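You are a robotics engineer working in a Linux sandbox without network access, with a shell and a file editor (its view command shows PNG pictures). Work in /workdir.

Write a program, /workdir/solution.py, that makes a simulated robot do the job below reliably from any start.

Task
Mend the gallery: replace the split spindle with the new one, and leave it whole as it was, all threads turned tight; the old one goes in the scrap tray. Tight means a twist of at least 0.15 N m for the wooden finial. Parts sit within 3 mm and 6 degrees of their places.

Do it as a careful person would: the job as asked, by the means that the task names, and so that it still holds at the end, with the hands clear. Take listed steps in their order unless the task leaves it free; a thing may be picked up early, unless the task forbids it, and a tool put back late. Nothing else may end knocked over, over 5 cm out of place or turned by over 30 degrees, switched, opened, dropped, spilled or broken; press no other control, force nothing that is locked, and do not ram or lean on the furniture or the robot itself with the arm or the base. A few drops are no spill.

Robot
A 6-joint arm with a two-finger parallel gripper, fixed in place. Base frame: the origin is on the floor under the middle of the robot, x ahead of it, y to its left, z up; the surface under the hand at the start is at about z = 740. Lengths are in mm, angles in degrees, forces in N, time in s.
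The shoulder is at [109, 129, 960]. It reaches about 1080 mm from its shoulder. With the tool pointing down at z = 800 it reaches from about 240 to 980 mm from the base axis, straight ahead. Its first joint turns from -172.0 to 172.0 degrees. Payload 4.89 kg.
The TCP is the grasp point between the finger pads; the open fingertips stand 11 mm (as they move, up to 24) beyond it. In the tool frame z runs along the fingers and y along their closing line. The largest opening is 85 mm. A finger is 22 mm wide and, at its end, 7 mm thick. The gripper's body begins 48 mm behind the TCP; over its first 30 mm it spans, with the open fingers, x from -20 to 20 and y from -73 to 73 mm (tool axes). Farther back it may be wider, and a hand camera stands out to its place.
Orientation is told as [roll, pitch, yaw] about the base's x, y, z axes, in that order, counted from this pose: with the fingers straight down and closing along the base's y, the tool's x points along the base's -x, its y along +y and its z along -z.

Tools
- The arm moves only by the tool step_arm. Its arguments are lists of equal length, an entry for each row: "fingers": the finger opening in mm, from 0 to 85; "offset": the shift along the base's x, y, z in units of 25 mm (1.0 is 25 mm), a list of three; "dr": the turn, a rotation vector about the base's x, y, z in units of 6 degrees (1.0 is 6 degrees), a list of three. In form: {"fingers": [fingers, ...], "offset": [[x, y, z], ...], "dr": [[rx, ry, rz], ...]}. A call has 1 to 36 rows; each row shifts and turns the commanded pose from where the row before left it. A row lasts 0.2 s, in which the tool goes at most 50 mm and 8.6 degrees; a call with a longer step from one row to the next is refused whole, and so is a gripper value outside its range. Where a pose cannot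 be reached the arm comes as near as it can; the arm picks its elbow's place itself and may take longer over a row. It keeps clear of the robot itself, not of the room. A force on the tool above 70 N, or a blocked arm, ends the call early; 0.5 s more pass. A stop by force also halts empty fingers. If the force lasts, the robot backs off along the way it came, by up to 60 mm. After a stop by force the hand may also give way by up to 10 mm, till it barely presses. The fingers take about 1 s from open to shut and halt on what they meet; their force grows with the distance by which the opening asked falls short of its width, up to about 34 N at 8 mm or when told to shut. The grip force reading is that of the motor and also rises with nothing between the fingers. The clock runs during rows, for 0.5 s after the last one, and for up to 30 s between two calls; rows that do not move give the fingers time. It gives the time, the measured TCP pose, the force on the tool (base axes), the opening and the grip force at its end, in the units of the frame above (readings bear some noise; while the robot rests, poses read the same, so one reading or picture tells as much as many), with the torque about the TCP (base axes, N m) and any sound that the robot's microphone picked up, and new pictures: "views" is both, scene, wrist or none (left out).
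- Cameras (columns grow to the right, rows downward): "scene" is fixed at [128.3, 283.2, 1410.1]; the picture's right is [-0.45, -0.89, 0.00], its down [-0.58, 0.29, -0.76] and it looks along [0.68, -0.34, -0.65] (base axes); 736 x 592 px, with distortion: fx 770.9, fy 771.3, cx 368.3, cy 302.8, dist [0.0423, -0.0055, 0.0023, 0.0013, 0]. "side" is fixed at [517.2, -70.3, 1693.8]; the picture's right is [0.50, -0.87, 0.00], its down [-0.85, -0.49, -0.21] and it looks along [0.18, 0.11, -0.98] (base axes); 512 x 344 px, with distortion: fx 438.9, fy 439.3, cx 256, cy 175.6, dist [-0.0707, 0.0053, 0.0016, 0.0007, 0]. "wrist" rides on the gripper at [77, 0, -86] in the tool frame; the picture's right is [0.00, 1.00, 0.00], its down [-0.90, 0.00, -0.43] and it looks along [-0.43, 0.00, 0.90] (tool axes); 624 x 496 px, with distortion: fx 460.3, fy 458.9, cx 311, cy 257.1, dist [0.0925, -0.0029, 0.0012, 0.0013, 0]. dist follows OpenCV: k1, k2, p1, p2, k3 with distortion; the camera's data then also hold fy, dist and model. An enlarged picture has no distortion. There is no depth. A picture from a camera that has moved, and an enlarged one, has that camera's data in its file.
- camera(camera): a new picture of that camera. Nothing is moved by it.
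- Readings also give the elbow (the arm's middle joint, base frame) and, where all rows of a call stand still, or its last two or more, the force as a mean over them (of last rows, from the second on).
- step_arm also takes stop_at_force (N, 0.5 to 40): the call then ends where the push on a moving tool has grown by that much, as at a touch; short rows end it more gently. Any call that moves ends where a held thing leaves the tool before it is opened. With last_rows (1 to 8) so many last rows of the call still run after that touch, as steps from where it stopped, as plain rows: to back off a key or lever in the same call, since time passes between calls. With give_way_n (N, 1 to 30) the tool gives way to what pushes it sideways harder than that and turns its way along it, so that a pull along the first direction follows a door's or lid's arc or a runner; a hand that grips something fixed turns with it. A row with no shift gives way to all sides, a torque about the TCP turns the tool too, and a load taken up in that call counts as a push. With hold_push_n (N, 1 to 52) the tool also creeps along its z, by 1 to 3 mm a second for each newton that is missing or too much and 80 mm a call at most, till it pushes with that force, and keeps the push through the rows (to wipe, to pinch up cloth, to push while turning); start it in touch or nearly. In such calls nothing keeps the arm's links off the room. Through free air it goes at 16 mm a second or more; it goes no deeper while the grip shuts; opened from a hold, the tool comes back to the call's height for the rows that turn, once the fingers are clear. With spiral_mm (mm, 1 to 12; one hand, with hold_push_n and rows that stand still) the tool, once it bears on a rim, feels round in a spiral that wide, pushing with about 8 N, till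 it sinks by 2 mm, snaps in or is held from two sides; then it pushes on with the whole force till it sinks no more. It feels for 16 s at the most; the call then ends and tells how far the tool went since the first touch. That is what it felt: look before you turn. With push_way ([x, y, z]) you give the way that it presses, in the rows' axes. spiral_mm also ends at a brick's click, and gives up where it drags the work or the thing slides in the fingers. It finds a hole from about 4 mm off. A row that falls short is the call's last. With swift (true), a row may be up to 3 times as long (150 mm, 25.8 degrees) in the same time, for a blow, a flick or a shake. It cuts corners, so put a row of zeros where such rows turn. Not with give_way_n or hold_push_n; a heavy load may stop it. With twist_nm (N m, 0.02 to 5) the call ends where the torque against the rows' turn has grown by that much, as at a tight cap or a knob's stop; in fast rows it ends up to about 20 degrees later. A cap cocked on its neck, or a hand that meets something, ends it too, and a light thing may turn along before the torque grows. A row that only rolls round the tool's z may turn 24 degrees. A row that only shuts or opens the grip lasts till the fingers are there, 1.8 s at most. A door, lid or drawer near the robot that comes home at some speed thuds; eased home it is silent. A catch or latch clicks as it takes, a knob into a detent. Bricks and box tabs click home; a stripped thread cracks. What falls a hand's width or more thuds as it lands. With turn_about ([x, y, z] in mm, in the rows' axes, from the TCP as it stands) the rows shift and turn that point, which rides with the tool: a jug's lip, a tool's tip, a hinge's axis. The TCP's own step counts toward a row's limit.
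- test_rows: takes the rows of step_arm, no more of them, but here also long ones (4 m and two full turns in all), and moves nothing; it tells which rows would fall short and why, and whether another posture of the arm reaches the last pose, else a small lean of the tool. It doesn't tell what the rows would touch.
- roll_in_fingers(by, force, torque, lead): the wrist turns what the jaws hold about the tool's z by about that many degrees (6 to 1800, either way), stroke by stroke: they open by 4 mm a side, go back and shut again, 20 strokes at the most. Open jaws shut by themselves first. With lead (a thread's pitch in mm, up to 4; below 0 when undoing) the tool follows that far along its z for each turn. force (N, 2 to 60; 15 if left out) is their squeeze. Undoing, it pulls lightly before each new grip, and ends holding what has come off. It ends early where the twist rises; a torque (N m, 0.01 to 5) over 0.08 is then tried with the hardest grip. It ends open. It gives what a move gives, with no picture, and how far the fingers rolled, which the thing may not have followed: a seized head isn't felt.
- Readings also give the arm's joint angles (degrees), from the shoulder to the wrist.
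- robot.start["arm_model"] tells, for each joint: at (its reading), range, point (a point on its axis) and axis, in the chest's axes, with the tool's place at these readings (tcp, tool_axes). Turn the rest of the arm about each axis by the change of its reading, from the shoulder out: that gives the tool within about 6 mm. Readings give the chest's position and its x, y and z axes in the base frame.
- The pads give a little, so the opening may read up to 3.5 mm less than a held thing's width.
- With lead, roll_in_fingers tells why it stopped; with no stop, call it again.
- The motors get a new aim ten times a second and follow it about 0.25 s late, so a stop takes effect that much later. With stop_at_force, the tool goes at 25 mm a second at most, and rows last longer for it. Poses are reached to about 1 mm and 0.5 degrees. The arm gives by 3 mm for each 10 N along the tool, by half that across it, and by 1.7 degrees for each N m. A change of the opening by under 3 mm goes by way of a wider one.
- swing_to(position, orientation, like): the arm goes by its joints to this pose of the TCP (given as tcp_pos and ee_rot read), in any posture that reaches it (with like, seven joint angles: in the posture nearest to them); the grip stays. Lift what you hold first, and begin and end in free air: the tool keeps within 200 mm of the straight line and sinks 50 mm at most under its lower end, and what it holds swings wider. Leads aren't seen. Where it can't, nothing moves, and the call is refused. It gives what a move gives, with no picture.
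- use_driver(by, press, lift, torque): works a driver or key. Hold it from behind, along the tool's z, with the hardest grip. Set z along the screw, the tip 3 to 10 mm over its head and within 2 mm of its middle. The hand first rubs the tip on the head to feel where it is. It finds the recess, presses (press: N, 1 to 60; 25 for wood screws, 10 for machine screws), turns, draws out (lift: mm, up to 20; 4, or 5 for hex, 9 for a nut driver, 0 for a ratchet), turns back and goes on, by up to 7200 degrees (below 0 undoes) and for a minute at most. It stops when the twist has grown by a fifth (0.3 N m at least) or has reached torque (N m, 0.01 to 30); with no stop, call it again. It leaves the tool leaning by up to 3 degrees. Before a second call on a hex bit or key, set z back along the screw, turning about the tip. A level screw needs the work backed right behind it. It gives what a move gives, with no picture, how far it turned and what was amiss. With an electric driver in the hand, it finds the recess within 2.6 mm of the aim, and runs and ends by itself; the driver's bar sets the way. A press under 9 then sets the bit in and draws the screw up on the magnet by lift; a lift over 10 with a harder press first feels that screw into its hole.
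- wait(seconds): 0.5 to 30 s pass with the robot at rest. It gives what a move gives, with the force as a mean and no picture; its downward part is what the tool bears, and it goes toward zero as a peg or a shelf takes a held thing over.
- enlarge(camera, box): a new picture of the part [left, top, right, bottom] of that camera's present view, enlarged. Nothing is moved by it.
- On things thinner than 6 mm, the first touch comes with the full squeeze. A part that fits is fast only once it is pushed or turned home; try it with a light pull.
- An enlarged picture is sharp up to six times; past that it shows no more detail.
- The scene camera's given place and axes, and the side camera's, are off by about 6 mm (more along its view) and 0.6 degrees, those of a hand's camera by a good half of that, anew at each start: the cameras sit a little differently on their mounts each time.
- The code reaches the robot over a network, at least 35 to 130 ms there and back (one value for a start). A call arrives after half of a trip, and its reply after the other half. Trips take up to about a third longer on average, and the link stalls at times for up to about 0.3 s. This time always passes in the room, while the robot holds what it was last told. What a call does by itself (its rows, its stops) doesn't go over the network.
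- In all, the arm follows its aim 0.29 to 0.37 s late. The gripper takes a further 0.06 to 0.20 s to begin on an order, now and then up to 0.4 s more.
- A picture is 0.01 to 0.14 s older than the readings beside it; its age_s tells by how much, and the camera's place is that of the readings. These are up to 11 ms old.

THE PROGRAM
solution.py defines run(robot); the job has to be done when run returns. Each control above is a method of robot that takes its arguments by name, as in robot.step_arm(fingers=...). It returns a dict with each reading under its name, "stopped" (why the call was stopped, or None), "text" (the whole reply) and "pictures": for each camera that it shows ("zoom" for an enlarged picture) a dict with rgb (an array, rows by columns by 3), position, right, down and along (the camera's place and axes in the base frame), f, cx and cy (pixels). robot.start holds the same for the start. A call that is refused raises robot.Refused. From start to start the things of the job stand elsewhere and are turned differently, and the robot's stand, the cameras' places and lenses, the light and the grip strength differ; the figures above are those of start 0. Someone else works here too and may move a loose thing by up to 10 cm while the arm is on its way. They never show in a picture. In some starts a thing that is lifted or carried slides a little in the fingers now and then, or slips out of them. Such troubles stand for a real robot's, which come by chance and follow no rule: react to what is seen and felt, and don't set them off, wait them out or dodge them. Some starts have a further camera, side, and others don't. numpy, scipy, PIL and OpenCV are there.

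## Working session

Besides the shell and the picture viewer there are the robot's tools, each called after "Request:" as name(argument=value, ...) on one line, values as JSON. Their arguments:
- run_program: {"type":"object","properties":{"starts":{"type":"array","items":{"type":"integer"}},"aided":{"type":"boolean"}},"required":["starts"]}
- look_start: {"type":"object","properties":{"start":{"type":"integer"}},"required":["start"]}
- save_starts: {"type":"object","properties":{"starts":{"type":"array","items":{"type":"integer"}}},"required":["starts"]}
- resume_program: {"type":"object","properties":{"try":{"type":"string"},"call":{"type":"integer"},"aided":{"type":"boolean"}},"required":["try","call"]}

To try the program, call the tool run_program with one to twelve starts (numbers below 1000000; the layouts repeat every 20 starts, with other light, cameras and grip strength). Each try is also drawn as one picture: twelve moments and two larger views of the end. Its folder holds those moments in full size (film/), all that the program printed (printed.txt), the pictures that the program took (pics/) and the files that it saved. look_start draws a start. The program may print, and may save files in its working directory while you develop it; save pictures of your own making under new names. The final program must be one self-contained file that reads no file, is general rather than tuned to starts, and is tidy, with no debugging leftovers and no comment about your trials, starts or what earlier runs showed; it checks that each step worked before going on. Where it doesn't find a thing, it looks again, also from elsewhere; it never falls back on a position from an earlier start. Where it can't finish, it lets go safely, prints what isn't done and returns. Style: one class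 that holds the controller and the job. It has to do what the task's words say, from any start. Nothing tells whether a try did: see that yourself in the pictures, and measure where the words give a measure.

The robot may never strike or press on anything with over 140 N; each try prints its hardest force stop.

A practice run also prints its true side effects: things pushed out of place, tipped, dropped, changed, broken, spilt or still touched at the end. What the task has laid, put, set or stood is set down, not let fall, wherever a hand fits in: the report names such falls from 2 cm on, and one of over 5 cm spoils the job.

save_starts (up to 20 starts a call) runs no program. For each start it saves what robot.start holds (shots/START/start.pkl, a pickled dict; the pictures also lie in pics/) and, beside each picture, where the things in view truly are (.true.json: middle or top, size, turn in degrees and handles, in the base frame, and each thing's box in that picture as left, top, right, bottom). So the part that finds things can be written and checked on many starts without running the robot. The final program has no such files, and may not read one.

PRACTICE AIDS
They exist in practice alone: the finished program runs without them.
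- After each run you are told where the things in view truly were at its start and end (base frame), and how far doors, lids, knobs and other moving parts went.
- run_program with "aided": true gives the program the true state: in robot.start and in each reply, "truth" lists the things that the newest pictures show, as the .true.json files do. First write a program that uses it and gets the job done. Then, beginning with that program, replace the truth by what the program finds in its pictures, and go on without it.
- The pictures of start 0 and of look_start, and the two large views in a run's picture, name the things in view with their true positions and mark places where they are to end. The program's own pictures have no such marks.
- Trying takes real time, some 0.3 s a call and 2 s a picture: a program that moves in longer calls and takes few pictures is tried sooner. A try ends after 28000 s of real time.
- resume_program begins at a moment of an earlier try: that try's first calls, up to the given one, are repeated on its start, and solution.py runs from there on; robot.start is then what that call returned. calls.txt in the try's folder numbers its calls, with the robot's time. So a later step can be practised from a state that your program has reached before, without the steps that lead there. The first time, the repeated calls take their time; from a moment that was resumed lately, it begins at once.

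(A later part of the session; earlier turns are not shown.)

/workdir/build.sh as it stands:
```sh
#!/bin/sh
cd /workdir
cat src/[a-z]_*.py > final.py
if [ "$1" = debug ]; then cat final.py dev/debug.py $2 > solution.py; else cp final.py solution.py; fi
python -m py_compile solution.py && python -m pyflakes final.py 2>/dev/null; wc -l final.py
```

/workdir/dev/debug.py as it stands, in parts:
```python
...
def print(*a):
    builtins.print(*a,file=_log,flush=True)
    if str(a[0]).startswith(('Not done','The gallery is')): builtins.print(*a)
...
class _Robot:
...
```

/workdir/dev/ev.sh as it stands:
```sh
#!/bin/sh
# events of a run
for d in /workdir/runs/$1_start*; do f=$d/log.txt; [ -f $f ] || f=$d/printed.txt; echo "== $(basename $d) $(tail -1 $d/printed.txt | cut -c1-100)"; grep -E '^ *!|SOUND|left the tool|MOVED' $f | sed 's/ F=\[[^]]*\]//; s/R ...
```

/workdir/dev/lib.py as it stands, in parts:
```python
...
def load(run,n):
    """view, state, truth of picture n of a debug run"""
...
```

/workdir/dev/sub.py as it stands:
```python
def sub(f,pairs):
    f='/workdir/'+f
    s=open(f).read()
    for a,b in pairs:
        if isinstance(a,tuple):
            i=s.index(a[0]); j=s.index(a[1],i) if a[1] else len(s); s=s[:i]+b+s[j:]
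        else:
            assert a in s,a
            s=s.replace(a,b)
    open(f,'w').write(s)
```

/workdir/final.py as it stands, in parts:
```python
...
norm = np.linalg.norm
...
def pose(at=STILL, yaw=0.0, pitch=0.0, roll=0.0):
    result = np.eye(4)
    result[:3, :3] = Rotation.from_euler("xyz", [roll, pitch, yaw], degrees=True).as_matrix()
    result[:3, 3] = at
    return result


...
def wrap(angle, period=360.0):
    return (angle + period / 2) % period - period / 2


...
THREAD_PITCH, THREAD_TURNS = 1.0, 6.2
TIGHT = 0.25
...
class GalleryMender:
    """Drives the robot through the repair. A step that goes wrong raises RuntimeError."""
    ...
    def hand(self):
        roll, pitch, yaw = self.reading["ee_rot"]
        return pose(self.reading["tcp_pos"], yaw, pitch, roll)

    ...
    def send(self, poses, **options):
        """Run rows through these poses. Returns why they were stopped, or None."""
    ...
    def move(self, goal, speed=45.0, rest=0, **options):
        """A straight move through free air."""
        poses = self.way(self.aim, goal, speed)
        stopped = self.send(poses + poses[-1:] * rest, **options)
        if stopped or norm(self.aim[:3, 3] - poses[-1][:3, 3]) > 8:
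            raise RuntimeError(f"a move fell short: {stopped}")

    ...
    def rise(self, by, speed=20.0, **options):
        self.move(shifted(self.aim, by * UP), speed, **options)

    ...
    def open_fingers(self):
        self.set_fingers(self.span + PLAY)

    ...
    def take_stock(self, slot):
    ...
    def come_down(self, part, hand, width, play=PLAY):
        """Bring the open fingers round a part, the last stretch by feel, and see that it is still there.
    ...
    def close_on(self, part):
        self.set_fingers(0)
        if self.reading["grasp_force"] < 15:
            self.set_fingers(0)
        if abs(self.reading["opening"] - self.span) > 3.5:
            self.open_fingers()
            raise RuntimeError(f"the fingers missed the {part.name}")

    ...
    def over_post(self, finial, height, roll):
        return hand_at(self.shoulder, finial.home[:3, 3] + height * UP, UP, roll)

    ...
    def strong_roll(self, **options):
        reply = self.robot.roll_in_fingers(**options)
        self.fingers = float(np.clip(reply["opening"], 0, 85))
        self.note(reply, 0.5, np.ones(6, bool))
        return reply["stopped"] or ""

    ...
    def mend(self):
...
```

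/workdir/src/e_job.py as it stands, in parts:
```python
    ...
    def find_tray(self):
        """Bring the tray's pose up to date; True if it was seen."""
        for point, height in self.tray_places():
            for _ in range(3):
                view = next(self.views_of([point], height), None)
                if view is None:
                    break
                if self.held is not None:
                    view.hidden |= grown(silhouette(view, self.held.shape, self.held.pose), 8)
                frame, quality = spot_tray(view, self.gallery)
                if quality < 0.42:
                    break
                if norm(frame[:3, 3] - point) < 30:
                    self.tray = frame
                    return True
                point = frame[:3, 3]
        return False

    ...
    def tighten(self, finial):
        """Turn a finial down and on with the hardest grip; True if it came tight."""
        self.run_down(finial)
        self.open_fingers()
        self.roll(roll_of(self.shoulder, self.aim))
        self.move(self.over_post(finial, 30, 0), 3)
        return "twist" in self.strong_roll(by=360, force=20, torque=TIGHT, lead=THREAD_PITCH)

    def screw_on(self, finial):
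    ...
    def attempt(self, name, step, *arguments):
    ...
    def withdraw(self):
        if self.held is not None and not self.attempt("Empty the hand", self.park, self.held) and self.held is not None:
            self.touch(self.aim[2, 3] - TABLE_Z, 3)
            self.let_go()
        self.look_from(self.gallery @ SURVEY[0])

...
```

Request:
run_program(starts=[824,825,826,827,828,829,830,831,832,833,834,835], aided=true)

```text
start 824: the program ran to its end; ended at 837 s after 500 calls; force stops 0; side effects: none; picture: runs/045_start824/film.png
truly, at the start (base frame, mm): spindle middle [348.0, 505.0, 803.0], turned 0.0 degrees; spindle middle [260.0, 385.0, 794.0], turned 0.0 degrees; spindle middle [420.0, 505.0, 803.0], turned 0.0 degrees; spindle middle [456.0, 505.0, 803.0], turned 0.0 degrees; spindle middle [492.0, 505.0, 803.0], turned 0.0 degrees; gallery hand rail middle [420.0, 505.0, 848.0], turned 0.0 degrees; wooden finial middle [310.0, 505.0, 875.0], turned 0.0 degrees; wooden finial middle [530.0, 505.0, 875.0], turned 0.0 degrees; split spindle middle [384.0, 505.0, 803.0], turned 0.0 degrees; scrap tray top [660.0, 435.0, 744.0], turned 0.0 degrees
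truly, at the end (base frame, mm): spindle middle [348.0, 505.0, 803.0], turned 0.0 degrees; spindle middle [384.0, 505.0, 803.0], turned 0.0 degrees; spindle middle [420.0, 505.0, 803.0], turned 0.0 degrees; spindle middle [456.0, 505.0, 803.0], turned 0.0 degrees; spindle middle [492.0, 505.0, 803.0], turned 0.0 degrees; gallery hand rail middle [419.0, 505.0, 848.0], turned 0.0 degrees; wooden finial middle [310.0, 505.0, 875.0], turned 144.0 degrees; wooden finial middle [530.0, 505.0, 875.0], turned -26.0 degrees; split spindle middle [662.0, 432.0, 751.0], turned 178.0 degrees; scrap tray top [661.0, 436.0, 744.0], turned 0.0 degrees; scrap tray middle [661.0, 436.0, 753.0], turned 0.0 degrees; gallery leaflet middle [489.0, 827.0, 873.0], turned 13.0 degrees
The gallery is mended.

start 825: the program ran to its end; ended at 815 s after 469 calls; force stops 0; side effects: none; picture: runs/045_start825/film.png
truly, at the start (base frame, mm): spindle middle [298.0, 705.0, 803.0], turned 0.0 degrees; spindle middle [210.0, 585.0, 794.0], turned 0.0 degrees; spindle middle [370.0, 705.0, 803.0], turned 0.0 degrees; spindle middle [406.0, 705.0, 803.0], turned 0.0 degrees; spindle middle [442.0, 705.0, 803.0], turned 0.0 degrees; gallery hand rail middle [370.0, 705.0, 848.0], turned 0.0 degrees; wooden finial middle [260.0, 705.0, 875.0], turned 0.0 degrees; wooden finial middle [480.0, 705.0, 875.0], turned 0.0 degrees; split spindle middle [334.0, 705.0, 803.0], turned 0.0 degrees; scrap tray top [610.0, 635.0, 744.0], turned 0.0 degrees
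truly, at the end (base frame, mm): spindle middle [298.0, 705.0, 803.0], turned 0.0 degrees; spindle middle [334.0, 705.0, 803.0], turned 0.0 degrees; spindle middle [370.0, 705.0, 803.0], turned 0.0 degrees; spindle middle [406.0, 705.0, 803.0], turned 0.0 degrees; spindle middle [442.0, 705.0, 803.0], turned 0.0 degrees; gallery hand rail middle [370.0, 705.0, 848.0], turned 0.0 degrees; wooden finial middle [260.0, 705.0, 875.0], turned 167.0 degrees; wooden finial middle [480.0, 705.0, 875.0], turned 166.0 degrees; split spindle middle [611.0, 633.0, 751.0], turned 173.0 degrees; scrap tray top [610.0, 636.0, 744.0], turned 0.0 degrees; scrap tray middle [610.0, 636.0, 753.0], turned 0.0 degrees; gallery leaflet middle [502.0, 958.0, 873.0], turned -11.0 degrees
The gallery is mended.

start 826: the program ran to its end; ended at 791 s after 455 calls; force stops 0; side effects: none; picture: runs/045_start826/film.png
truly, at the start (base frame, mm): spindle middle [398.0, 705.0, 803.0], turned 0.0 degrees; spindle middle [310.0, 585.0, 794.0], turned 0.0 degrees; spindle middle [470.0, 705.0, 803.0], turned 0.0 degrees; spindle middle [506.0, 705.0, 803.0], turned 0.0 degrees; spindle middle [542.0, 705.0, 803.0], turned 0.0 degrees; gallery hand rail middle [470.0, 705.0, 848.0], turned 0.0 degrees; wooden finial middle [360.0, 705.0, 875.0], turned 0.0 degrees; wooden finial middle [580.0, 705.0, 875.0], turned 0.0 degrees; split spindle middle [434.0, 705.0, 803.0], turned 0.0 degrees; scrap tray top [710.0, 635.0, 744.0], turned 0.0 degrees
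truly, at the end (base frame, mm): spindle middle [398.0, 705.0, 803.0], turned 0.0 degrees; spindle middle [434.0, 705.0, 803.0], turned 0.0 degrees; spindle middle [470.0, 705.0, 803.0], turned 0.0 degrees; spindle middle [506.0, 705.0, 803.0], turned 0.0 degrees; spindle middle [542.0, 705.0, 803.0], turned 0.0 degrees; gallery hand rail middle [470.0, 705.0, 848.0], turned 0.0 degrees; wooden finial middle [360.0, 705.0, 875.0], turned 163.0 degrees; wooden finial middle [580.0, 705.0, 875.0], turned 165.0 degrees; split spindle middle [710.0, 634.0, 751.0], turned 11.0 degrees; scrap tray top [710.0, 635.0, 744.0], turned 0.0 degrees; scrap tray middle [710.0, 635.0, 753.0], turned 0.0 degrees; gallery leaflet middle [622.0, 970.0, 873.0], turned 16.0 degrees
The gallery is mended.

start 827: the program ran to its end; ended at 791 s after 452 calls; force stops 0; side effects: none; picture: runs/045_start827/film.png
truly, at the start (base frame, mm): spindle middle [655.0, -248.0, 803.0], turned -90.0 degrees; spindle middle [535.0, -160.0, 794.0], turned -90.0 degrees; spindle middle [655.0, -320.0, 803.0], turned -90.0 degrees; spindle middle [655.0, -356.0, 803.0], turned -90.0 degrees; spindle middle [655.0, -392.0, 803.0], turned -90.0 degrees; gallery hand rail middle [655.0, -320.0, 848.0], turned -90.0 degrees; wooden finial middle [655.0, -210.0, 875.0], turned -90.0 degrees; wooden finial middle [655.0, -430.0, 875.0], turned -90.0 degrees; split spindle middle [655.0, -284.0, 803.0], turned -90.0 degrees; scrap tray top [585.0, -560.0, 744.0], turned -90.0 degrees
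truly, at the end (base frame, mm): spindle middle [655.0, -248.0, 803.0], turned -90.0 degrees; spindle middle [655.0, -284.0, 803.0], turned -90.0 degrees; spindle middle [655.0, -320.0, 803.0], turned -90.0 degrees; spindle middle [655.0, -356.0, 803.0], turned -90.0 degrees; spindle middle [655.0, -392.0, 803.0], turned -90.0 degrees; gallery hand rail middle [656.0, -320.0, 848.0], turned -90.0 degrees; wooden finial middle [655.0, -210.0, 875.0], turned 78.0 degrees; wooden finial middle [655.0, -430.0, 875.0], turned 77.0 degrees; split spindle middle [584.0, -563.0, 751.0], turned 83.0 degrees; scrap tray top [586.0, -560.0, 744.0], turned -90.0 degrees; gallery leaflet middle [838.0, -348.0, 873.0], turned -80.0 degrees; scrap tray middle [586.0, -560.0, 753.0], turned -90.0 degrees
The gallery is mended.

start 828: the program ran to its end; ended at 815 s after 458 calls; force stops 0; side effects: none; picture: runs/045_start828/film.png
truly, at the start (base frame, mm): spindle middle [709.0, 217.0, 803.0], turned -45.0 degrees; spindle middle [562.0, 194.0, 794.0], turned -45.0 degrees; spindle middle [760.0, 166.0, 803.0], turned -45.0 degrees; spindle middle [786.0, 141.0, 803.0], turned -45.0 degrees; spindle middle [811.0, 115.0, 803.0], turned -45.0 degrees; gallery hand rail middle [760.0, 166.0, 848.0], turned -45.0 degrees; wooden finial middle [682.0, 244.0, 875.0], turned -45.0 degrees; wooden finial middle [838.0, 88.0, 875.0], turned -45.0 degrees; split spindle middle [735.0, 192.0, 803.0], turned -45.0 degrees; scrap tray top [880.0, -53.0, 744.0], turned -45.0 degrees
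truly, at the end (base frame, mm): spindle middle [709.0, 217.0, 803.0], turned -45.0 degrees; spindle middle [735.0, 192.0, 803.0], turned -44.0 degrees; spindle middle [760.0, 166.0, 803.0], turned -45.0 degrees; spindle middle [786.0, 141.0, 803.0], turned -45.0 degrees; spindle middle [811.0, 115.0, 803.0], turned -45.0 degrees; gallery hand rail middle [761.0, 166.0, 848.0], turned -45.0 degrees; wooden finial middle [682.0, 244.0, 875.0], turned -177.0 degrees; wooden finial middle [838.0, 88.0, 875.0], turned 119.0 degrees; split spindle middle [886.0, -56.0, 751.0], turned 134.0 degrees; scrap tray top [880.0, -53.0, 744.0], turned -45.0 degrees; scrap tray middle [880.0, -53.0, 753.0], turned -45.0 degrees; gallery leaflet middle [979.0, 281.0, 873.0], turned -28.0 degrees
The gallery is mended.

start 829: the program ran to its end; ended at 795 s after 451 calls; force stops 0; side effects: none; picture: runs/045_start829/film.png
truly, at the start (base frame, mm): spindle middle [348.0, 605.0, 803.0], turned 0.0 degrees; spindle middle [260.0, 485.0, 794.0], turned 0.0 degrees; spindle middle [420.0, 605.0, 803.0], turned 0.0 degrees; spindle middle [456.0, 605.0, 803.0], turned 0.0 degrees; spindle middle [492.0, 605.0, 803.0], turned 0.0 degrees; gallery hand rail middle [420.0, 605.0, 848.0], turned 0.0 degrees; wooden finial middle [310.0, 605.0, 875.0], turned 0.0 degrees; wooden finial middle [530.0, 605.0, 875.0], turned 0.0 degrees; split spindle middle [384.0, 605.0, 803.0], turned 0.0 degrees; scrap tray top [422.0, 487.0, 744.0], turned 100.0 degrees; scrap tray middle [422.0, 487.0, 753.0], turned 100.0 degrees
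truly, at the end (base frame, mm): spindle middle [348.0, 605.0, 803.0], turned 0.0 degrees; spindle middle [384.0, 605.0, 803.0], turned 0.0 degrees; spindle middle [420.0, 605.0, 803.0], turned 0.0 degrees; spindle middle [456.0, 605.0, 803.0], turned 0.0 degrees; spindle middle [492.0, 605.0, 803.0], turned 0.0 degrees; gallery hand rail middle [421.0, 604.0, 848.0], turned 0.0 degrees; wooden finial middle [310.0, 605.0, 875.0], turned 81.0 degrees; wooden finial middle [530.0, 605.0, 875.0], turned 73.0 degrees; split spindle middle [420.0, 484.0, 751.0], turned 98.0 degrees; scrap tray top [422.0, 487.0, 744.0], turned 100.0 degrees; scrap tray middle [422.0, 487.0, 753.0], turned 100.0 degrees; gallery leaflet middle [506.0, 930.0, 873.0], turned 0.0 degrees
The gallery is mended.

start 830: the program ran to its end; ended at 787 s after 455 calls; force stops 0; side effects: none; picture: runs/045_start830/film.png
truly, at the start (base frame, mm): spindle middle [655.0, -248.0, 803.0], turned -90.0 degrees; spindle middle [535.0, -160.0, 794.0], turned -90.0 degrees; spindle middle [655.0, -320.0, 803.0], turned -90.0 degrees; spindle middle [655.0, -356.0, 803.0], turned -90.0 degrees; spindle middle [655.0, -392.0, 803.0], turned -90.0 degrees; gallery hand rail middle [655.0, -320.0, 848.0], turned -90.0 degrees; wooden finial middle [655.0, -210.0, 875.0], turned -90.0 degrees; wooden finial middle [655.0, -430.0, 875.0], turned -90.0 degrees; split spindle middle [655.0, -284.0, 803.0], turned -90.0 degrees; scrap tray top [585.0, -560.0, 744.0], turned -90.0 degrees
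truly, at the end (base frame, mm): spindle middle [655.0, -248.0, 803.0], turned -90.0 degrees; spindle middle [655.0, -283.0, 803.0], turned -88.0 degrees; spindle middle [655.0, -320.0, 803.0], turned -90.0 degrees; spindle middle [655.0, -356.0, 803.0], turned -90.0 degrees; spindle middle [655.0, -392.0, 803.0], turned -90.0 degrees; gallery hand rail middle [656.0, -319.0, 848.0], turned -90.0 degrees; wooden finial middle [655.0, -210.0, 875.0], turned 82.0 degrees; wooden finial middle [655.0, -430.0, 875.0], turned 72.0 degrees; split spindle middle [584.0, -559.0, 751.0], turned -87.0 degrees; scrap tray top [585.0, -560.0, 744.0], turned -90.0 degrees; gallery leaflet middle [873.0, -404.0, 873.0], turned -105.0 degrees; scrap tray middle [585.0, -560.0, 753.0], turned -90.0 degrees
The gallery is mended.

start 831: the program ran to its end; ended at 760 s after 444 calls; force stops 0; side effects: none; picture: runs/045_start831/film.png
truly, at the start (base frame, mm): spindle middle [248.0, 555.0, 803.0], turned 0.0 degrees; spindle middle [160.0, 435.0, 794.0], turned 0.0 degrees; spindle middle [320.0, 555.0, 803.0], turned 0.0 degrees; spindle middle [356.0, 555.0, 803.0], turned 0.0 degrees; spindle middle [392.0, 555.0, 803.0], turned 0.0 degrees; gallery hand rail middle [320.0, 555.0, 848.0], turned 0.0 degrees; wooden finial middle [210.0, 555.0, 875.0], turned 0.0 degrees; wooden finial middle [430.0, 555.0, 875.0], turned 0.0 degrees; split spindle middle [284.0, 555.0, 803.0], turned 0.0 degrees; scrap tray top [560.0, 485.0, 744.0], turned 0.0 degrees
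truly, at the end (base frame, mm): spindle middle [248.0, 555.0, 803.0], turned 0.0 degrees; spindle middle [284.0, 555.0, 803.0], turned 0.0 degrees; spindle middle [320.0, 555.0, 803.0], turned 0.0 degrees; spindle middle [356.0, 555.0, 803.0], turned 0.0 degrees; spindle middle [392.0, 555.0, 803.0], turned 0.0 degrees; gallery hand rail middle [320.0, 555.0, 848.0], turned 0.0 degrees; wooden finial middle [210.0, 555.0, 875.0], turned 170.0 degrees; wooden finial middle [430.0, 555.0, 875.0], turned 159.0 degrees; split spindle middle [569.0, 482.0, 751.0], turned 180.0 degrees; scrap tray top [560.0, 485.0, 744.0], turned 0.0 degrees; scrap tray middle [560.0, 485.0, 753.0], turned 0.0 degrees; gallery leaflet middle [373.0, 853.0, 873.0], turned 5.0 degrees
The gallery is mended.

start 832: the program ran to its end; ended at 773 s after 442 calls; force stops 0; side effects: none; picture: runs/045_start832/film.png
truly, at the start (base frame, mm): spindle middle [505.0, -348.0, 803.0], turned -90.0 degrees; spindle middle [385.0, -260.0, 794.0], turned -90.0 degrees; spindle middle [505.0, -420.0, 803.0], turned -90.0 degrees; spindle middle [505.0, -456.0, 803.0], turned -90.0 degrees; spindle middle [505.0, -492.0, 803.0], turned -90.0 degrees; gallery hand rail middle [505.0, -420.0, 848.0], turned -90.0 degrees; wooden finial middle [505.0, -310.0, 875.0], turned -90.0 degrees; wooden finial middle [505.0, -530.0, 875.0], turned -90.0 degrees; split spindle middle [505.0, -384.0, 803.0], turned -90.0 degrees; scrap tray top [393.0, -477.0, 744.0], turned -14.0 degrees; door lever middle [1022.0, 12.0, 1021.0], turned to -0.0 degrees (shut 0.0, open 40.0)
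truly, at the end (base frame, mm): spindle middle [505.0, -348.0, 803.0], turned -90.0 degrees; spindle middle [505.0, -384.0, 803.0], turned -90.0 degrees; spindle middle [505.0, -420.0, 803.0], turned -90.0 degrees; spindle middle [505.0, -456.0, 803.0], turned -90.0 degrees; spindle middle [505.0, -492.0, 803.0], turned -90.0 degrees; gallery hand rail middle [505.0, -420.0, 848.0], turned -90.0 degrees; wooden finial middle [505.0, -310.0, 875.0], turned 33.0 degrees; wooden finial middle [505.0, -530.0, 875.0], turned 74.0 degrees; split spindle middle [395.0, -478.0, 751.0], turned 161.0 degrees; scrap tray top [393.0, -477.0, 744.0], turned -14.0 degrees; scrap tray middle [393.0, -477.0, 753.0], turned -14.0 degrees; gallery leaflet middle [726.0, -543.0, 873.0], turned -94.0 degrees
truly, parts that move: door lever turns from 0 (shut) to 40 (open) degrees: -0 at the start, -0 to -0 on the way, -0 at the end
The gallery is mended.

start 833: the program ran to its end; ended at 827 s after 482 calls; force stops 0; side effects: none; picture: runs/045_start833/film.png
truly, at the start (base frame, mm): spindle middle [298.0, 655.0, 803.0], turned 0.0 degrees; spindle middle [210.0, 535.0, 794.0], turned 0.0 degrees; spindle middle [370.0, 655.0, 803.0], turned 0.0 degrees; spindle middle [406.0, 655.0, 803.0], turned 0.0 degrees; spindle middle [442.0, 655.0, 803.0], turned 0.0 degrees; gallery hand rail middle [370.0, 655.0, 848.0], turned 0.0 degrees; wooden finial middle [260.0, 655.0, 875.0], turned 0.0 degrees; wooden finial middle [480.0, 655.0, 875.0], turned 0.0 degrees; split spindle middle [334.0, 655.0, 803.0], turned 0.0 degrees; scrap tray top [610.0, 585.0, 744.0], turned 0.0 degrees
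truly, at the end (base frame, mm): spindle middle [298.0, 655.0, 803.0], turned 0.0 degrees; spindle middle [334.0, 655.0, 803.0], turned 0.0 degrees; spindle middle [370.0, 655.0, 803.0], turned 0.0 degrees; spindle middle [406.0, 655.0, 803.0], turned 0.0 degrees; spindle middle [442.0, 655.0, 803.0], turned 0.0 degrees; gallery hand rail middle [370.0, 654.0, 848.0], turned 0.0 degrees; wooden finial middle [260.0, 655.0, 875.0], turned -150.0 degrees; wooden finial middle [480.0, 655.0, 875.0], turned 162.0 degrees; split spindle middle [616.0, 582.0, 751.0], turned 180.0 degrees; scrap tray top [611.0, 586.0, 744.0], turned 0.0 degrees; scrap tray middle [611.0, 586.0, 753.0], turned 0.0 degrees; gallery leaflet middle [539.0, 964.0, 873.0], turned -9.0 degrees
The gallery is mended.

start 834: the program ran to its end; ended at 806 s after 459 calls; force stops 0; side effects: none; picture: runs/045_start834/film.png
truly, at the start (base frame, mm): spindle middle [709.0, 217.0, 803.0], turned -45.0 degrees; spindle middle [562.0, 194.0, 794.0], turned -45.0 degrees; spindle middle [760.0, 166.0, 803.0], turned -45.0 degrees; spindle middle [786.0, 141.0, 803.0], turned -45.0 degrees; spindle middle [811.0, 115.0, 803.0], turned -45.0 degrees; gallery hand rail middle [760.0, 166.0, 848.0], turned -45.0 degrees; wooden finial middle [682.0, 244.0, 875.0], turned -45.0 degrees; wooden finial middle [838.0, 88.0, 875.0], turned -45.0 degrees; split spindle middle [735.0, 192.0, 803.0], turned -45.0 degrees; scrap tray top [880.0, -53.0, 744.0], turned -45.0 degrees
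truly, at the end (base frame, mm): spindle middle [709.0, 217.0, 803.0], turned -45.0 degrees; spindle middle [734.0, 192.0, 803.0], turned -45.0 degrees; spindle middle [760.0, 166.0, 803.0], turned -45.0 degrees; spindle middle [786.0, 141.0, 803.0], turned -45.0 degrees; spindle middle [811.0, 115.0, 803.0], turned -45.0 degrees; gallery hand rail middle [760.0, 166.0, 848.0], turned -45.0 degrees; wooden finial middle [682.0, 244.0, 875.0], turned 125.0 degrees; wooden finial middle [838.0, 88.0, 875.0], turned 117.0 degrees; split spindle middle [877.0, -54.0, 751.0], turned -7.0 degrees; scrap tray top [881.0, -53.0, 744.0], turned -45.0 degrees; scrap tray middle [881.0, -53.0, 753.0], turned -45.0 degrees; gallery leaflet middle [1032.0, 311.0, 873.0], turned -39.0 degrees
The gallery is mended.

start 835: the program ran to its end; ended at 898 s after 512 calls; force stops 0; side effects: none; picture: runs/045_start835/film.png
truly, at the start (base frame, mm): spindle middle [359.0, -639.0, 803.0], turned -135.0 degrees; spindle middle [336.0, -491.0, 794.0], turned -135.0 degrees; spindle middle [308.0, -689.0, 803.0], turned -135.0 degrees; spindle middle [282.0, -715.0, 803.0], turned -135.0 degrees; spindle middle [257.0, -740.0, 803.0], turned -135.0 degrees; gallery hand rail middle [308.0, -689.0, 848.0], turned -135.0 degrees; wooden finial middle [385.0, -612.0, 875.0], turned -135.0 degrees; wooden finial middle [230.0, -767.0, 875.0], turned -135.0 degrees; split spindle middle [333.0, -664.0, 803.0], turned -135.0 degrees; scrap tray top [88.0, -810.0, 744.0], turned -135.0 degrees
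truly, at the end (base frame, mm): spindle middle [358.0, -638.0, 803.0], turned -135.0 degrees; spindle middle [333.0, -664.0, 803.0], turned -135.0 degrees; spindle middle [308.0, -689.0, 803.0], turned -135.0 degrees; spindle middle [282.0, -715.0, 803.0], turned -135.0 degrees; spindle middle [257.0, -740.0, 803.0], turned -135.0 degrees; gallery hand rail middle [308.0, -689.0, 848.0], turned -135.0 degrees; wooden finial middle [385.0, -612.0, 875.0], turned 28.0 degrees; wooden finial middle [230.0, -767.0, 875.0], turned 9.0 degrees; split spindle middle [87.0, -808.0, 751.0], turned -123.0 degrees; scrap tray top [88.0, -810.0, 744.0], turned -135.0 degrees; gallery leaflet middle [430.0, -865.0, 873.0], turned -123.0 degrees; scrap tray middle [88.0, -810.0, 753.0], turned -135.0 degrees
The gallery is mended.
```

```bash
cd /workdir; grep -H TIGHT runs/045_*/log.txt | sed 's/runs.045_start//;s/.log.txt:TIGHT//' ; dev/ev.sh 045 | grep -v '^==' | cut -c1-170
```

```text
824 left finial 0.24@2 0.26@2 0.17@4 0.09@6
824 right finial 0.11@0 0.12@0 0.16@0 0.20@1 0.18@3 0.18@4 0.14@6
825 left finial 0.23@1 0.20@3 0.20@5 0.11@7
825 right finial 0.09@0 0.20@1 0.18@2 0.22@3 0.14@5 0.16@7
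826 left finial 0.24@2 0.22@4 0.14@6
826 right finial 0.16@0 0.16@0 0.11@1 0.14@1 0.15@1 0.21@2 0.16@4 0.18@6
827 left finial 0.21@2 0.19@4 0.13@6
827 right finial 0.13@0 0.16@0 0.08@1 0.08@1 0.15@1 0.19@1 0.19@3 0.15@5 0.14@7
828 left finial 0.15@1 0.14@3 0.18@5 0.14@7
828 right finial 0.12@0 0.09@0 0.04@0 -0.04@0 0.22@0 0.20@1 0.21@3 0.06@5 0.14@7
829 left finial 0.17@0 0.12@2 0.09@4 0.15@5 0.07@7
829 right finial 0.12@0 0.16@1 0.04@1 0.11@1 0.15@1 0.18@3 0.21@4 0.15@6
830 left finial 0.13@1 0.15@2 0.16@4 0.11@6
830 right finial 0.13@0 0.11@0 0.21@0 0.32@0 0.29@1 0.28@2 0.27@4 0.14@6
831 left finial 0.25@2 0.13@4 0.20@5 0.19@7
831 right finial 0.09@1 0.16@1 0.19@2 0.13@4 0.08@6
832 left finial 0.15@1 0.25@2 0.09@4 0.18@6
832 right finial 0.16@2 0.17@4 0.13@6
833 left finial 0.11@0 0.15@0 0.23@0 0.17@2 0.15@3 0.15@5 0.08@8
833 right finial 0.11@0 0.23@0 0.13@2 0.19@4 0.15@6
834 left finial 0.05@0 0.06@1 -0.00@2 0.10@4 0.17@6
834 right finial 0.10@0 0.04@0 0.06@0 0.21@0 0.16@1 0.18@2 0.13@3 0.20@5 0.17@7
835 left finial 0.31@1 0.22@3 0.25@5 0.17@6
835 right finial 0.28@0 0.16@0 0.20@0 0.20@0 0.14@1 0.05@1 0.17@1 0.18@1 0.27@1 0.29@2 0.34@4 0.33@6
      STOP step_arm stopped in row 12: the held thing left the tool; the commanded pose is now the measured one
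      SOUND ['heard: thud']
 !start_thread['right finial'] t=610.2 call=350 hand=[108.7 -46.2 175.3] y166.5 t0.1 o=0.0 ('the right finial slipped from the fingers')
!screw_on['right finial'] t=610.2 call=350 hand=[108.7 -46.2 175.3] y166.5 t0.1 o=0.0 ('the right finial slipped from the fingers')
 !pick['left finial', '', '', 13.0] t=489.5 call=283 hand=[ -79.2 -140.6   73.8] y90.1 t0.1 o=37.1 ('the left finial has been moved')
!screw_on['left finial'] t=489.5 call=283 hand=[ -79.2 -140.6   73.8] y90.1 t0.1 o=37.1 ('the left finial has been moved')
 !pick['hand rail', '', '', 13.0] t=426.3 call=246 hand=[-15.3 -89.2  69.2] y0.1 t0.1 o=39.1 ('the hand rail has been moved')
!put_home['hand rail'] t=426.3 call=246 hand=[-15.3 -89.2  69.2] y0.1 t0.1 o=39.1 ('the hand rail has been moved')
```

```bash
cd /workdir && grep -n "^scrap\|strong_roll\|roll -334.*stopped" runs/045_start829/log.txt runs/045_start834/log.txt runs/045_start830/log.txt runs/045_start835/log.txt| cut -c1-175; sed -n '403,412p' runs/045_start829/calls.txt | tr '\n' ';'; cat > dev/exp_tight2.py <<'EOF'

def run(robot):
    import os
    m=GalleryMender.__new__(GalleryMender)
    D='/workdir/runs/045_start829/'
    st=pickle.load(open(D+sorted(f for f in os.listdir(D) if f.endswith('.pkl'))[-1],'rb'))[2]
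    vars(m).update(st); m.robot=robot; m.reading=robot.start; m.aim=m.hand(); m.held=None; m.troubles=()
    m.take_stock(-36.0); m.new.state='placed'; m.old.state='lost'
    def tr(f):
        T=robot.camera(camera='wrist')['truth']
        return [t['yaw'] for t in T if 'finial' in t['name'] and norm(np.array(t['centre'])[:2]-f.home[:2,3])<10][0]
    f=m.finials[0]
    m.come_down(f,m.over_post(f,30,0),f.width); y0=tr(f)
    m.close_on(f); out=[]
    for k in range(14):
        m.send([m.aim@pose(yaw=-(j+1)) for j in range(2)])
        out.append(f"{m.reading['ft_torque'][2]}@{wrap(y0-tr(f)):.0f}")
    builtins.print('tighten',*out)
    m.open_fingers(); m.rise(60)
    f=m.finials[1]
    m.come_down(f,m.over_post(f,30,0),f.width); y0=tr(f)
    for tq in (0.25,0.25,0.3,0.35,0.4,0.5,0.6,0.8):
        m.move(m.over_post(f,30,0),3)
        s=m.strong_roll(by=120,force=20,torque=tq,lead=1.0)
        builtins.print(tq,s[:40],wrap(y0-tr(f)),[l for l in m.reading['text'].split('\n') if 'heard' in l or 'rolled' in l or 'strokes' in l])
    m.open_fingers(); m.rise(60)
EOF
./build.sh debug dev/exp_tight2.py
```

```text
runs/045_start829/log.txt:80:scrap['split spindle'] t=367.3 call=197 hand=[   2.2 -119.1  189. ] y89.9 t0.1 o=84.8 F=[-0.7  0.2 -0.1] r=  cpu=3.5
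runs/045_start829/log.txt:166:     roll -334 dz=-1.0 F=[-0.5 -0.2  0. ] T=-0.07 j6=14.4 stopped in row 10: the torque grew by the amount asked; the 
runs/045_start829/log.txt:168: strong_roll[] t=597.1 call=322 hand=[-109.9    0.1  144.6] y30.3 t0.2 o=35.7 F=[-0.1 -0.1  0. ] r=the twist at the wrist rose to the torque aske
runs/045_start829/log.txt:198:     roll -334 dz=-0.4 F=[0.  0.1 0.3] T=-0.15 j6=14.0 stopped in row 10: the torque grew by the amount asked; the 
runs/045_start829/log.txt:200: strong_roll[] t=731.4 call=387 hand=[109.8  -0.1 144.9] y22.6 t0.1 o=34.7 F=[0.1 0.2 0.1] r=the twist at the wrist rose to the torque asked for 
runs/045_start829/log.txt:214:scrap['split spindle'] t=750.3 call=404 hand=[   3.2 -117.3  189.1] y90.3 t0.0 o=85.0 F=[0.  0.1 0.2] r=  cpu=1.9
runs/045_start834/log.txt:84:scrap['split spindle'] t=377.8 call=203 hand=[237.5 -70.1 189.3] y90.2 t0.2 o=85.4 F=[-0.5  0.2  0.2] r=  cpu=4.4
runs/045_start834/log.txt:167:     roll -334 dz=-1.0 F=[-1.2 -0.6 -0.1] T=-0.04 j6=16.4 stopped in row 10: the torque grew by the amount asked; the 
runs/045_start834/log.txt:169: strong_roll[] t=601.0 call=328 hand=[-109.6    0.3  144.6] y30.4 t0.1 o=35.7 F=[ 0.2 -0.2 -0.1] r=the twist at the wrist rose to the torque aske
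runs/045_start834/log.txt:199:     roll -334 dz=-0.5 F=[ 2.2 -0.4 -0.4] T=-0.02 j6=17.8 stopped in row 10: the torque grew by the amount asked; the 
runs/045_start834/log.txt:201: strong_roll[] t=737.1 call=393 hand=[109.5  -0.2 145.3] y16.8 t0.1 o=34.9 F=[ 0.   0.  -0.1] r=the twist at the wrist rose to the torque asked f
runs/045_start834/log.txt:214:scrap['split spindle'] t=756.1 call=410 hand=[240.4 -69.2 188.7] y90.2 t0.2 o=85.3 F=[-0.1  0.3 -0.9] r=  cpu=1.7
runs/045_start830/log.txt:80:scrap['split spindle'] t=368.2 call=203 hand=[241.7 -70.8 189.1] y89.8 t0.2 o=85.2 F=[-0.2 -1.1 -0.2] r=  cpu=4.1
runs/045_start830/log.txt:164:     roll -334 dz=-0.5 F=[-2.3  0.3  0.4] T=-0.05 j6=17.4 stopped in row 10: the torque grew by the amount asked; the 
runs/045_start830/log.txt:166: strong_roll[] t=596.6 call=328 hand=[-109.9   -0.   144.7] y32.6 t0.1 o=34.8 F=[ 0.1  0.1 -0. ] r=the twist at the wrist rose to the torque aske
runs/045_start830/log.txt:196:     roll -334 dz=-0.4 F=[ 0.4 -0.5  0.1] T=-0.07 j6=13.9 stopped in row 10: the torque grew by the amount asked; the 
runs/045_start830/log.txt:198: strong_roll[] t=725.5 call=393 hand=[110.    0.  144.9] y20.5 t0.1 o=35.0 F=[ 0.1  0.1 -0. ] r=the twist at the wrist rose to the torque asked f
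runs/045_start830/log.txt:213:scrap['split spindle'] t=744.5 call=410 hand=[241.4 -67.6 188.6] y89.9 t0.3 o=85.3 F=[ 0.1  0.  -0.3] r=  cpu=2.1
runs/045_start835/log.txt:85:scrap['split spindle'] t=366.7 call=200 hand=[240.6 -68.5 189.9] y90.1 t0.2 o=85.0 F=[ 0.5  0.3 -0.1] r=  cpu=4.8
runs/045_start835/log.txt:245:     roll -334 dz=-0.7 F=[-0.8  0.1 -0.1] T=-0.12 j6=16.7 stopped in row 10: the torque grew by the amount asked; the 
runs/045_start835/log.txt:247: strong_roll[] t=694.6 call=377 hand=[-110.2    0.1  144.9] y44.8 t0.1 o=35.2 F=[-0.1 -0.1 -0.2] r=the twist at the wrist rose to the torque aske
runs/045_start835/log.txt:277:     roll -334 dz=-0.9 F=[-0.3 -0.2  0.4] T=-0.14 j6=26.4 stopped in row 10: the torque grew by the amount asked; the 
runs/045_start835/log.txt:279: strong_roll[] t=829.6 call=442 hand=[110.2   0.2 145.4] y32.7 t0.0 o=34.6 F=[0.2 0.  0.1] r=the twist at the wrist rose to the torque asked for 
runs/045_start835/log.txt:293:scrap['split spindle'] t=848.2 call=459 hand=[240.8 -70.3 189.3] y90.2 t0.2 o=85.1 F=[-0.7 -0.8 -0.7] r=  cpu=2.5
403 750.3 s step_arm;404 750.4 s camera;405 752.4 s step_arm;406 753.6 s step_arm;407 753.7 s camera;408 755.5 s step_arm;409 757.7 s step_arm;410 759.4 s step_arm;411 760.6 s step_arm;412 762.3 s step_arm;1571 final.py
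```

Request:
resume_program(try="045_start829", call=407, aided=true)

```text
start 829: the program crashed; ended at 761 s after 6 calls; force stops 0; side effects: none; picture: runs/046_start829/film.png
truly, at the start (base frame, mm): spindle middle [348.0, 605.0, 803.0], turned 0.0 degrees; spindle middle [260.0, 485.0, 794.0], turned 0.0 degrees; spindle middle [420.0, 605.0, 803.0], turned 0.0 degrees; spindle middle [456.0, 605.0, 803.0], turned 0.0 degrees; spindle middle [492.0, 605.0, 803.0], turned 0.0 degrees; gallery hand rail middle [420.0, 605.0, 848.0], turned 0.0 degrees; wooden finial middle [310.0, 605.0, 875.0], turned 0.0 degrees; wooden finial middle [530.0, 605.0, 875.0], turned 0.0 degrees; split spindle middle [384.0, 605.0, 803.0], turned 0.0 degrees; scrap tray top [422.0, 487.0, 744.0], turned 100.0 degrees; scrap tray middle [422.0, 487.0, 753.0], turned 100.0 degrees
truly, at the end (base frame, mm): spindle middle [348.0, 605.0, 803.0], turned 0.0 degrees; spindle middle [384.0, 605.0, 803.0], turned 0.0 degrees; spindle middle [420.0, 605.0, 803.0], turned 0.0 degrees; spindle middle [456.0, 605.0, 803.0], turned 0.0 degrees; spindle middle [492.0, 605.0, 803.0], turned 0.0 degrees; gallery hand rail middle [421.0, 606.0, 848.0], turned 0.0 degrees; wooden finial middle [332.0, 678.0, 752.0], turned -88.0 degrees; wooden finial middle [576.0, 718.0, 752.0], turned -161.0 degrees; split spindle middle [419.0, 490.0, 751.0], turned -80.0 degrees; scrap tray top [422.0, 487.0, 744.0], turned 100.0 degrees; scrap tray middle [422.0, 487.0, 753.0], turned 100.0 degrees; gallery leaflet middle [506.0, 930.0, 873.0], turned 0.0 degrees
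Traceback (most recent call last):
  File "solution.py", line 1655, in run
    m.come_down(f,m.over_post(f,30,0),f.width); y0=tr(f)
                                                   ~~^^^
  File "solution.py", line 1653, in tr
    return [t['yaw'] for t in T if 'finial' in t['name'] and norm(np.array(t['centre'])[:2]-f.home[:2,3])<10][0]
           ~~~~~~~~~~~~~~~~~~~~~~~~~~~~~~~~~~~~~~~~~~~~~~~~~~~~~~~~~~~~~~~~~~~~~~~~~~~~~~~~~~~~~~~~~~~~~~~~~~^^^
IndexError: list index out of range
```

```bash
cd /workdir && cat > dev/exp_tight2.py <<'EOF'

def run(robot):
    r=_Robot(robot); m=r.m=GalleryMender(r); m.mend(); m.robot=robot
    def tr(f):
        T=robot.camera(camera='wrist')['truth']
        return [t['yaw'] for t in T if 'finial' in t['name'] and norm(np.array(t['centre'])[:2]-f.home[:2,3])<10][0]
    f=m.finials[0]
    m.come_down(f,m.over_post(f,30,0),f.width); y0=tr(f)
    m.close_on(f); out=[]
    for k in range(16):
        m.send([m.aim@pose(yaw=-(j+1)) for j in range(2)])
        out.append(f"{m.reading['ft_torque'][2]}@{wrap(y0-tr(f)):.0f}")
    print('TIGHT tighten',*out)
    m.open_fingers(); m.rise(60)
    f=m.finials[1]
    m.come_down(f,m.over_post(f,30,0),f.width); y0=tr(f)
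    for tq in (0.25,0.25,0.3,0.35,0.4,0.5,0.6,0.8):
        m.move(m.over_post(f,30,0),3)
        s=m.strong_roll(by=120,force=20,torque=tq,lead=1.0)
        print('TIGHT',tq,s[:40],wrap(y0-tr(f)),[l for l in m.reading['text'].split('\n') if 'heard' in l or 'rolled' in l or 'strokes' in l])
    m.open_fingers(); m.rise(60)
EOF
./build.sh debug dev/exp_tight2.py
```

```text
1571 final.py
```

Request:
run_program(starts=[829,834,830], aided=true)

```text
start 829: the program ran to its end; ended at 907 s after 479 calls; force stops 0; side effects: none; picture: runs/047_start829/film.png
truly, at the start (base frame, mm): spindle middle [348.0, 605.0, 803.0], turned 0.0 degrees; spindle middle [260.0, 485.0, 794.0], turned 0.0 degrees; spindle middle [420.0, 605.0, 803.0], turned 0.0 degrees; spindle middle [456.0, 605.0, 803.0], turned 0.0 degrees; spindle middle [492.0, 605.0, 803.0], turned 0.0 degrees; gallery hand rail middle [420.0, 605.0, 848.0], turned 0.0 degrees; wooden finial middle [310.0, 605.0, 875.0], turned 0.0 degrees; wooden finial middle [530.0, 605.0, 875.0], turned 0.0 degrees; split spindle middle [384.0, 605.0, 803.0], turned 0.0 degrees; scrap tray top [422.0, 487.0, 744.0], turned 100.0 degrees; scrap tray middle [422.0, 487.0, 753.0], turned 100.0 degrees
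truly, at the end (base frame, mm): spindle middle [348.0, 605.0, 803.0], turned 0.0 degrees; spindle middle [384.0, 605.0, 803.0], turned 0.0 degrees; spindle middle [420.0, 605.0, 803.0], turned 0.0 degrees; spindle middle [456.0, 605.0, 803.0], turned 0.0 degrees; spindle middle [492.0, 605.0, 803.0], turned 0.0 degrees; gallery hand rail middle [420.0, 605.0, 848.0], turned 0.0 degrees; wooden finial middle [310.0, 605.0, 875.0], turned 59.0 degrees; wooden finial middle [530.0, 605.0, 875.0], turned 143.0 degrees; split spindle middle [420.0, 487.0, 751.0], turned -75.0 degrees; scrap tray top [422.0, 487.0, 744.0], turned 100.0 degrees; scrap tray middle [422.0, 487.0, 753.0], turned 100.0 degrees; gallery leaflet middle [506.0, 930.0, 873.0], turned 0.0 degrees
The gallery is mended.

start 834: the program ran to its end; ended at 974 s after 521 calls; force stops 0; side effects: none; picture: runs/047_start834/film.png
truly, at the start (base frame, mm): spindle middle [709.0, 217.0, 803.0], turned -45.0 degrees; spindle middle [562.0, 194.0, 794.0], turned -45.0 degrees; spindle middle [760.0, 166.0, 803.0], turned -45.0 degrees; spindle middle [786.0, 141.0, 803.0], turned -45.0 degrees; spindle middle [811.0, 115.0, 803.0], turned -45.0 degrees; gallery hand rail middle [760.0, 166.0, 848.0], turned -45.0 degrees; wooden finial middle [682.0, 244.0, 875.0], turned -45.0 degrees; wooden finial middle [838.0, 88.0, 875.0], turned -45.0 degrees; split spindle middle [735.0, 192.0, 803.0], turned -45.0 degrees; scrap tray top [880.0, -53.0, 744.0], turned -45.0 degrees
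truly, at the end (base frame, mm): spindle middle [709.0, 217.0, 803.0], turned -45.0 degrees; spindle middle [735.0, 192.0, 803.0], turned -44.0 degrees; spindle middle [760.0, 166.0, 803.0], turned -45.0 degrees; spindle middle [786.0, 141.0, 803.0], turned -45.0 degrees; spindle middle [811.0, 115.0, 803.0], turned -45.0 degrees; gallery hand rail middle [761.0, 167.0, 848.0], turned -45.0 degrees; wooden finial middle [682.0, 244.0, 875.0], turned 107.0 degrees; wooden finial middle [838.0, 88.0, 875.0], turned 99.0 degrees; split spindle middle [888.0, -59.0, 751.0], turned 134.0 degrees; scrap tray top [881.0, -53.0, 744.0], turned -45.0 degrees; scrap tray middle [881.0, -53.0, 753.0], turned -45.0 degrees; gallery leaflet middle [1032.0, 311.0, 873.0], turned -39.0 degrees
The gallery is mended.

start 830: the program ran to its end; ended at 928 s after 506 calls; force stops 0; side effects: none; picture: runs/047_start830/film.png
truly, at the start (base frame, mm): spindle middle [655.0, -248.0, 803.0], turned -90.0 degrees; spindle middle [535.0, -160.0, 794.0], turned -90.0 degrees; spindle middle [655.0, -320.0, 803.0], turned -90.0 degrees; spindle middle [655.0, -356.0, 803.0], turned -90.0 degrees; spindle middle [655.0, -392.0, 803.0], turned -90.0 degrees; gallery hand rail middle [655.0, -320.0, 848.0], turned -90.0 degrees; wooden finial middle [655.0, -210.0, 875.0], turned -90.0 degrees; wooden finial middle [655.0, -430.0, 875.0], turned -90.0 degrees; split spindle middle [655.0, -284.0, 803.0], turned -90.0 degrees; scrap tray top [585.0, -560.0, 744.0], turned -90.0 degrees
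truly, at the end (base frame, mm): spindle middle [655.0, -248.0, 803.0], turned -90.0 degrees; spindle middle [655.0, -284.0, 803.0], turned -90.0 degrees; spindle middle [655.0, -320.0, 803.0], turned -90.0 degrees; spindle middle [655.0, -356.0, 803.0], turned -90.0 degrees; spindle middle [655.0, -392.0, 803.0], turned -90.0 degrees; gallery hand rail middle [655.0, -319.0, 848.0], turned -90.0 degrees; wooden finial middle [655.0, -210.0, 875.0], turned 61.0 degrees; wooden finial middle [655.0, -430.0, 875.0], turned 50.0 degrees; split spindle middle [586.0, -561.0, 751.0], turned 82.0 degrees; scrap tray top [585.0, -560.0, 744.0], turned -90.0 degrees; gallery leaflet middle [873.0, -404.0, 873.0], turned -105.0 degrees; scrap tray middle [585.0, -560.0, 753.0], turned -90.0 degrees
The gallery is mended.
```

```bash
cd /workdir && grep -H TIGHT runs/047_*/log.txt | sed 's/runs.047_start//;s/.log.txt:TIGHT//'
```

```text
829 tighten 0.27@2 0.17@4 0.19@6 0.24@7 0.23@9 0.39@10 0.33@12 0.39@13 0.37@14 0.33@14 0.34@14 0.36@14 0.26@14 0.28@15 0.14@15 0.22@15
829 0.25 the twist at the wrist rose to the torqu 5.0 ['fingers rolled: 0.0', 'strokes: 2']
829 0.25 the twist at the wrist rose to the torqu 5.0 ['fingers rolled: 0.0', 'strokes: 2']
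829 0.3 the twist at the wrist rose to the torqu 6.0 ['fingers rolled: 0.0', 'strokes: 2']
829 0.35 the twist at the wrist rose to the torqu 6.0 ['fingers rolled: 0.0', 'strokes: 2']
829 0.4  7.0 ['fingers rolled: 120.0', 'strokes: 3']
829 0.5  8.0 ['fingers rolled: 120.0', 'strokes: 2']
829 0.6  9.0 ['fingers rolled: 120.0', 'strokes: 3']
829 0.8  9.0 ['fingers rolled: 120.0', 'strokes: 2']
830 tighten 0.28@1 0.28@3 0.28@4 0.33@5 0.33@7 0.39@8 0.34@9 0.35@11 0.41@11 0.33@11 0.36@12 0.29@12 0.26@12 0.3@12 0.23@12 0.22@12
830 0.25 the twist at the wrist rose to the torqu 9.0 ['fingers rolled: 0.0', 'strokes: 2']
830 0.25 the twist at the wrist rose to the torqu 11.0 ['fingers rolled: 0.0', 'strokes: 2']
830 0.3 the twist at the wrist rose to the torqu 12.0 ['fingers rolled: 0.0', 'strokes: 2']
830 0.35 the twist at the wrist rose to the torqu 13.0 ['fingers rolled: 7.0', 'strokes: 2']
830 0.4  14.0 ['fingers rolled: 120.0', 'strokes: 3']
830 0.5  15.0 ['fingers rolled: 120.0', 'strokes: 2']
830 0.6  15.0 ['fingers rolled: 120.0', 'strokes: 2']
830 0.8  16.0 ['fingers rolled: 120.0', 'strokes: 2']
834 tighten 0.18@0 0.11@1 0.31@1 0.31@3 0.29@4 0.27@5 0.3@6 0.31@6 0.26@6 0.22@6 0.21@6 0.17@6 0.17@7 0.14@7 0.14@7 0.09@7
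834 0.25 the twist at the wrist rose to the torqu 7.0 ['fingers rolled: 21.0', 'strokes: 2']
834 0.25 the twist at the wrist rose to the torqu 7.0 ['fingers rolled: 0.0', 'strokes: 2']
834 0.3 the twist at the wrist rose to the torqu 7.0 ['fingers rolled: 0.0', 'strokes: 2']
834 0.35  8.0 ['fingers rolled: 120.0', 'strokes: 3']
834 0.4  9.0 ['fingers rolled: 120.0', 'strokes: 2']
834 0.5  9.0 ['fingers rolled: 120.0', 'strokes: 2']
834 0.6  10.0 ['fingers rolled: 120.0', 'strokes: 2']
834 0.8  11.0 ['fingers rolled: 120.0', 'strokes: 2']
```

```bash
cd /workdir && python - <<'EOF'
import sys
sys.path.insert(0,'dev')
from sub import sub
sub('src/e_job.py',[
('''        """Turn a finial down and on with the hardest grip; True if it came tight."""''',
 '''        """Turn a finial down, and on with the hardest grip; True if it stood the twist three times running."""'''),
('''        self.move(self.over_post(finial, 30, 0), 3)
        return "twist" in self.strong_roll(by=360, force=20, torque=TIGHT, lead=THREAD_PITCH)
''','''        for _ in range(3):
            self.move(self.over_post(finial, 30, 0), 3)
            if "twist" not in self.strong_roll(by=360, force=20, torque=TIGHT, lead=THREAD_PITCH):
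                return False
        return True
'''),
('''        if self.held is not None and not self.attempt("Empty the hand", self.park, self.held) and self.held is not None:
            self.touch''','''        if self.held is not None:
            self.attempt("Empty the hand", self.park, self.held)
        if self.held is not None:
            self.touch'''),
])
EOF
./build.sh debug dev/exp_tight.py
```

```text
1576 final.py
```

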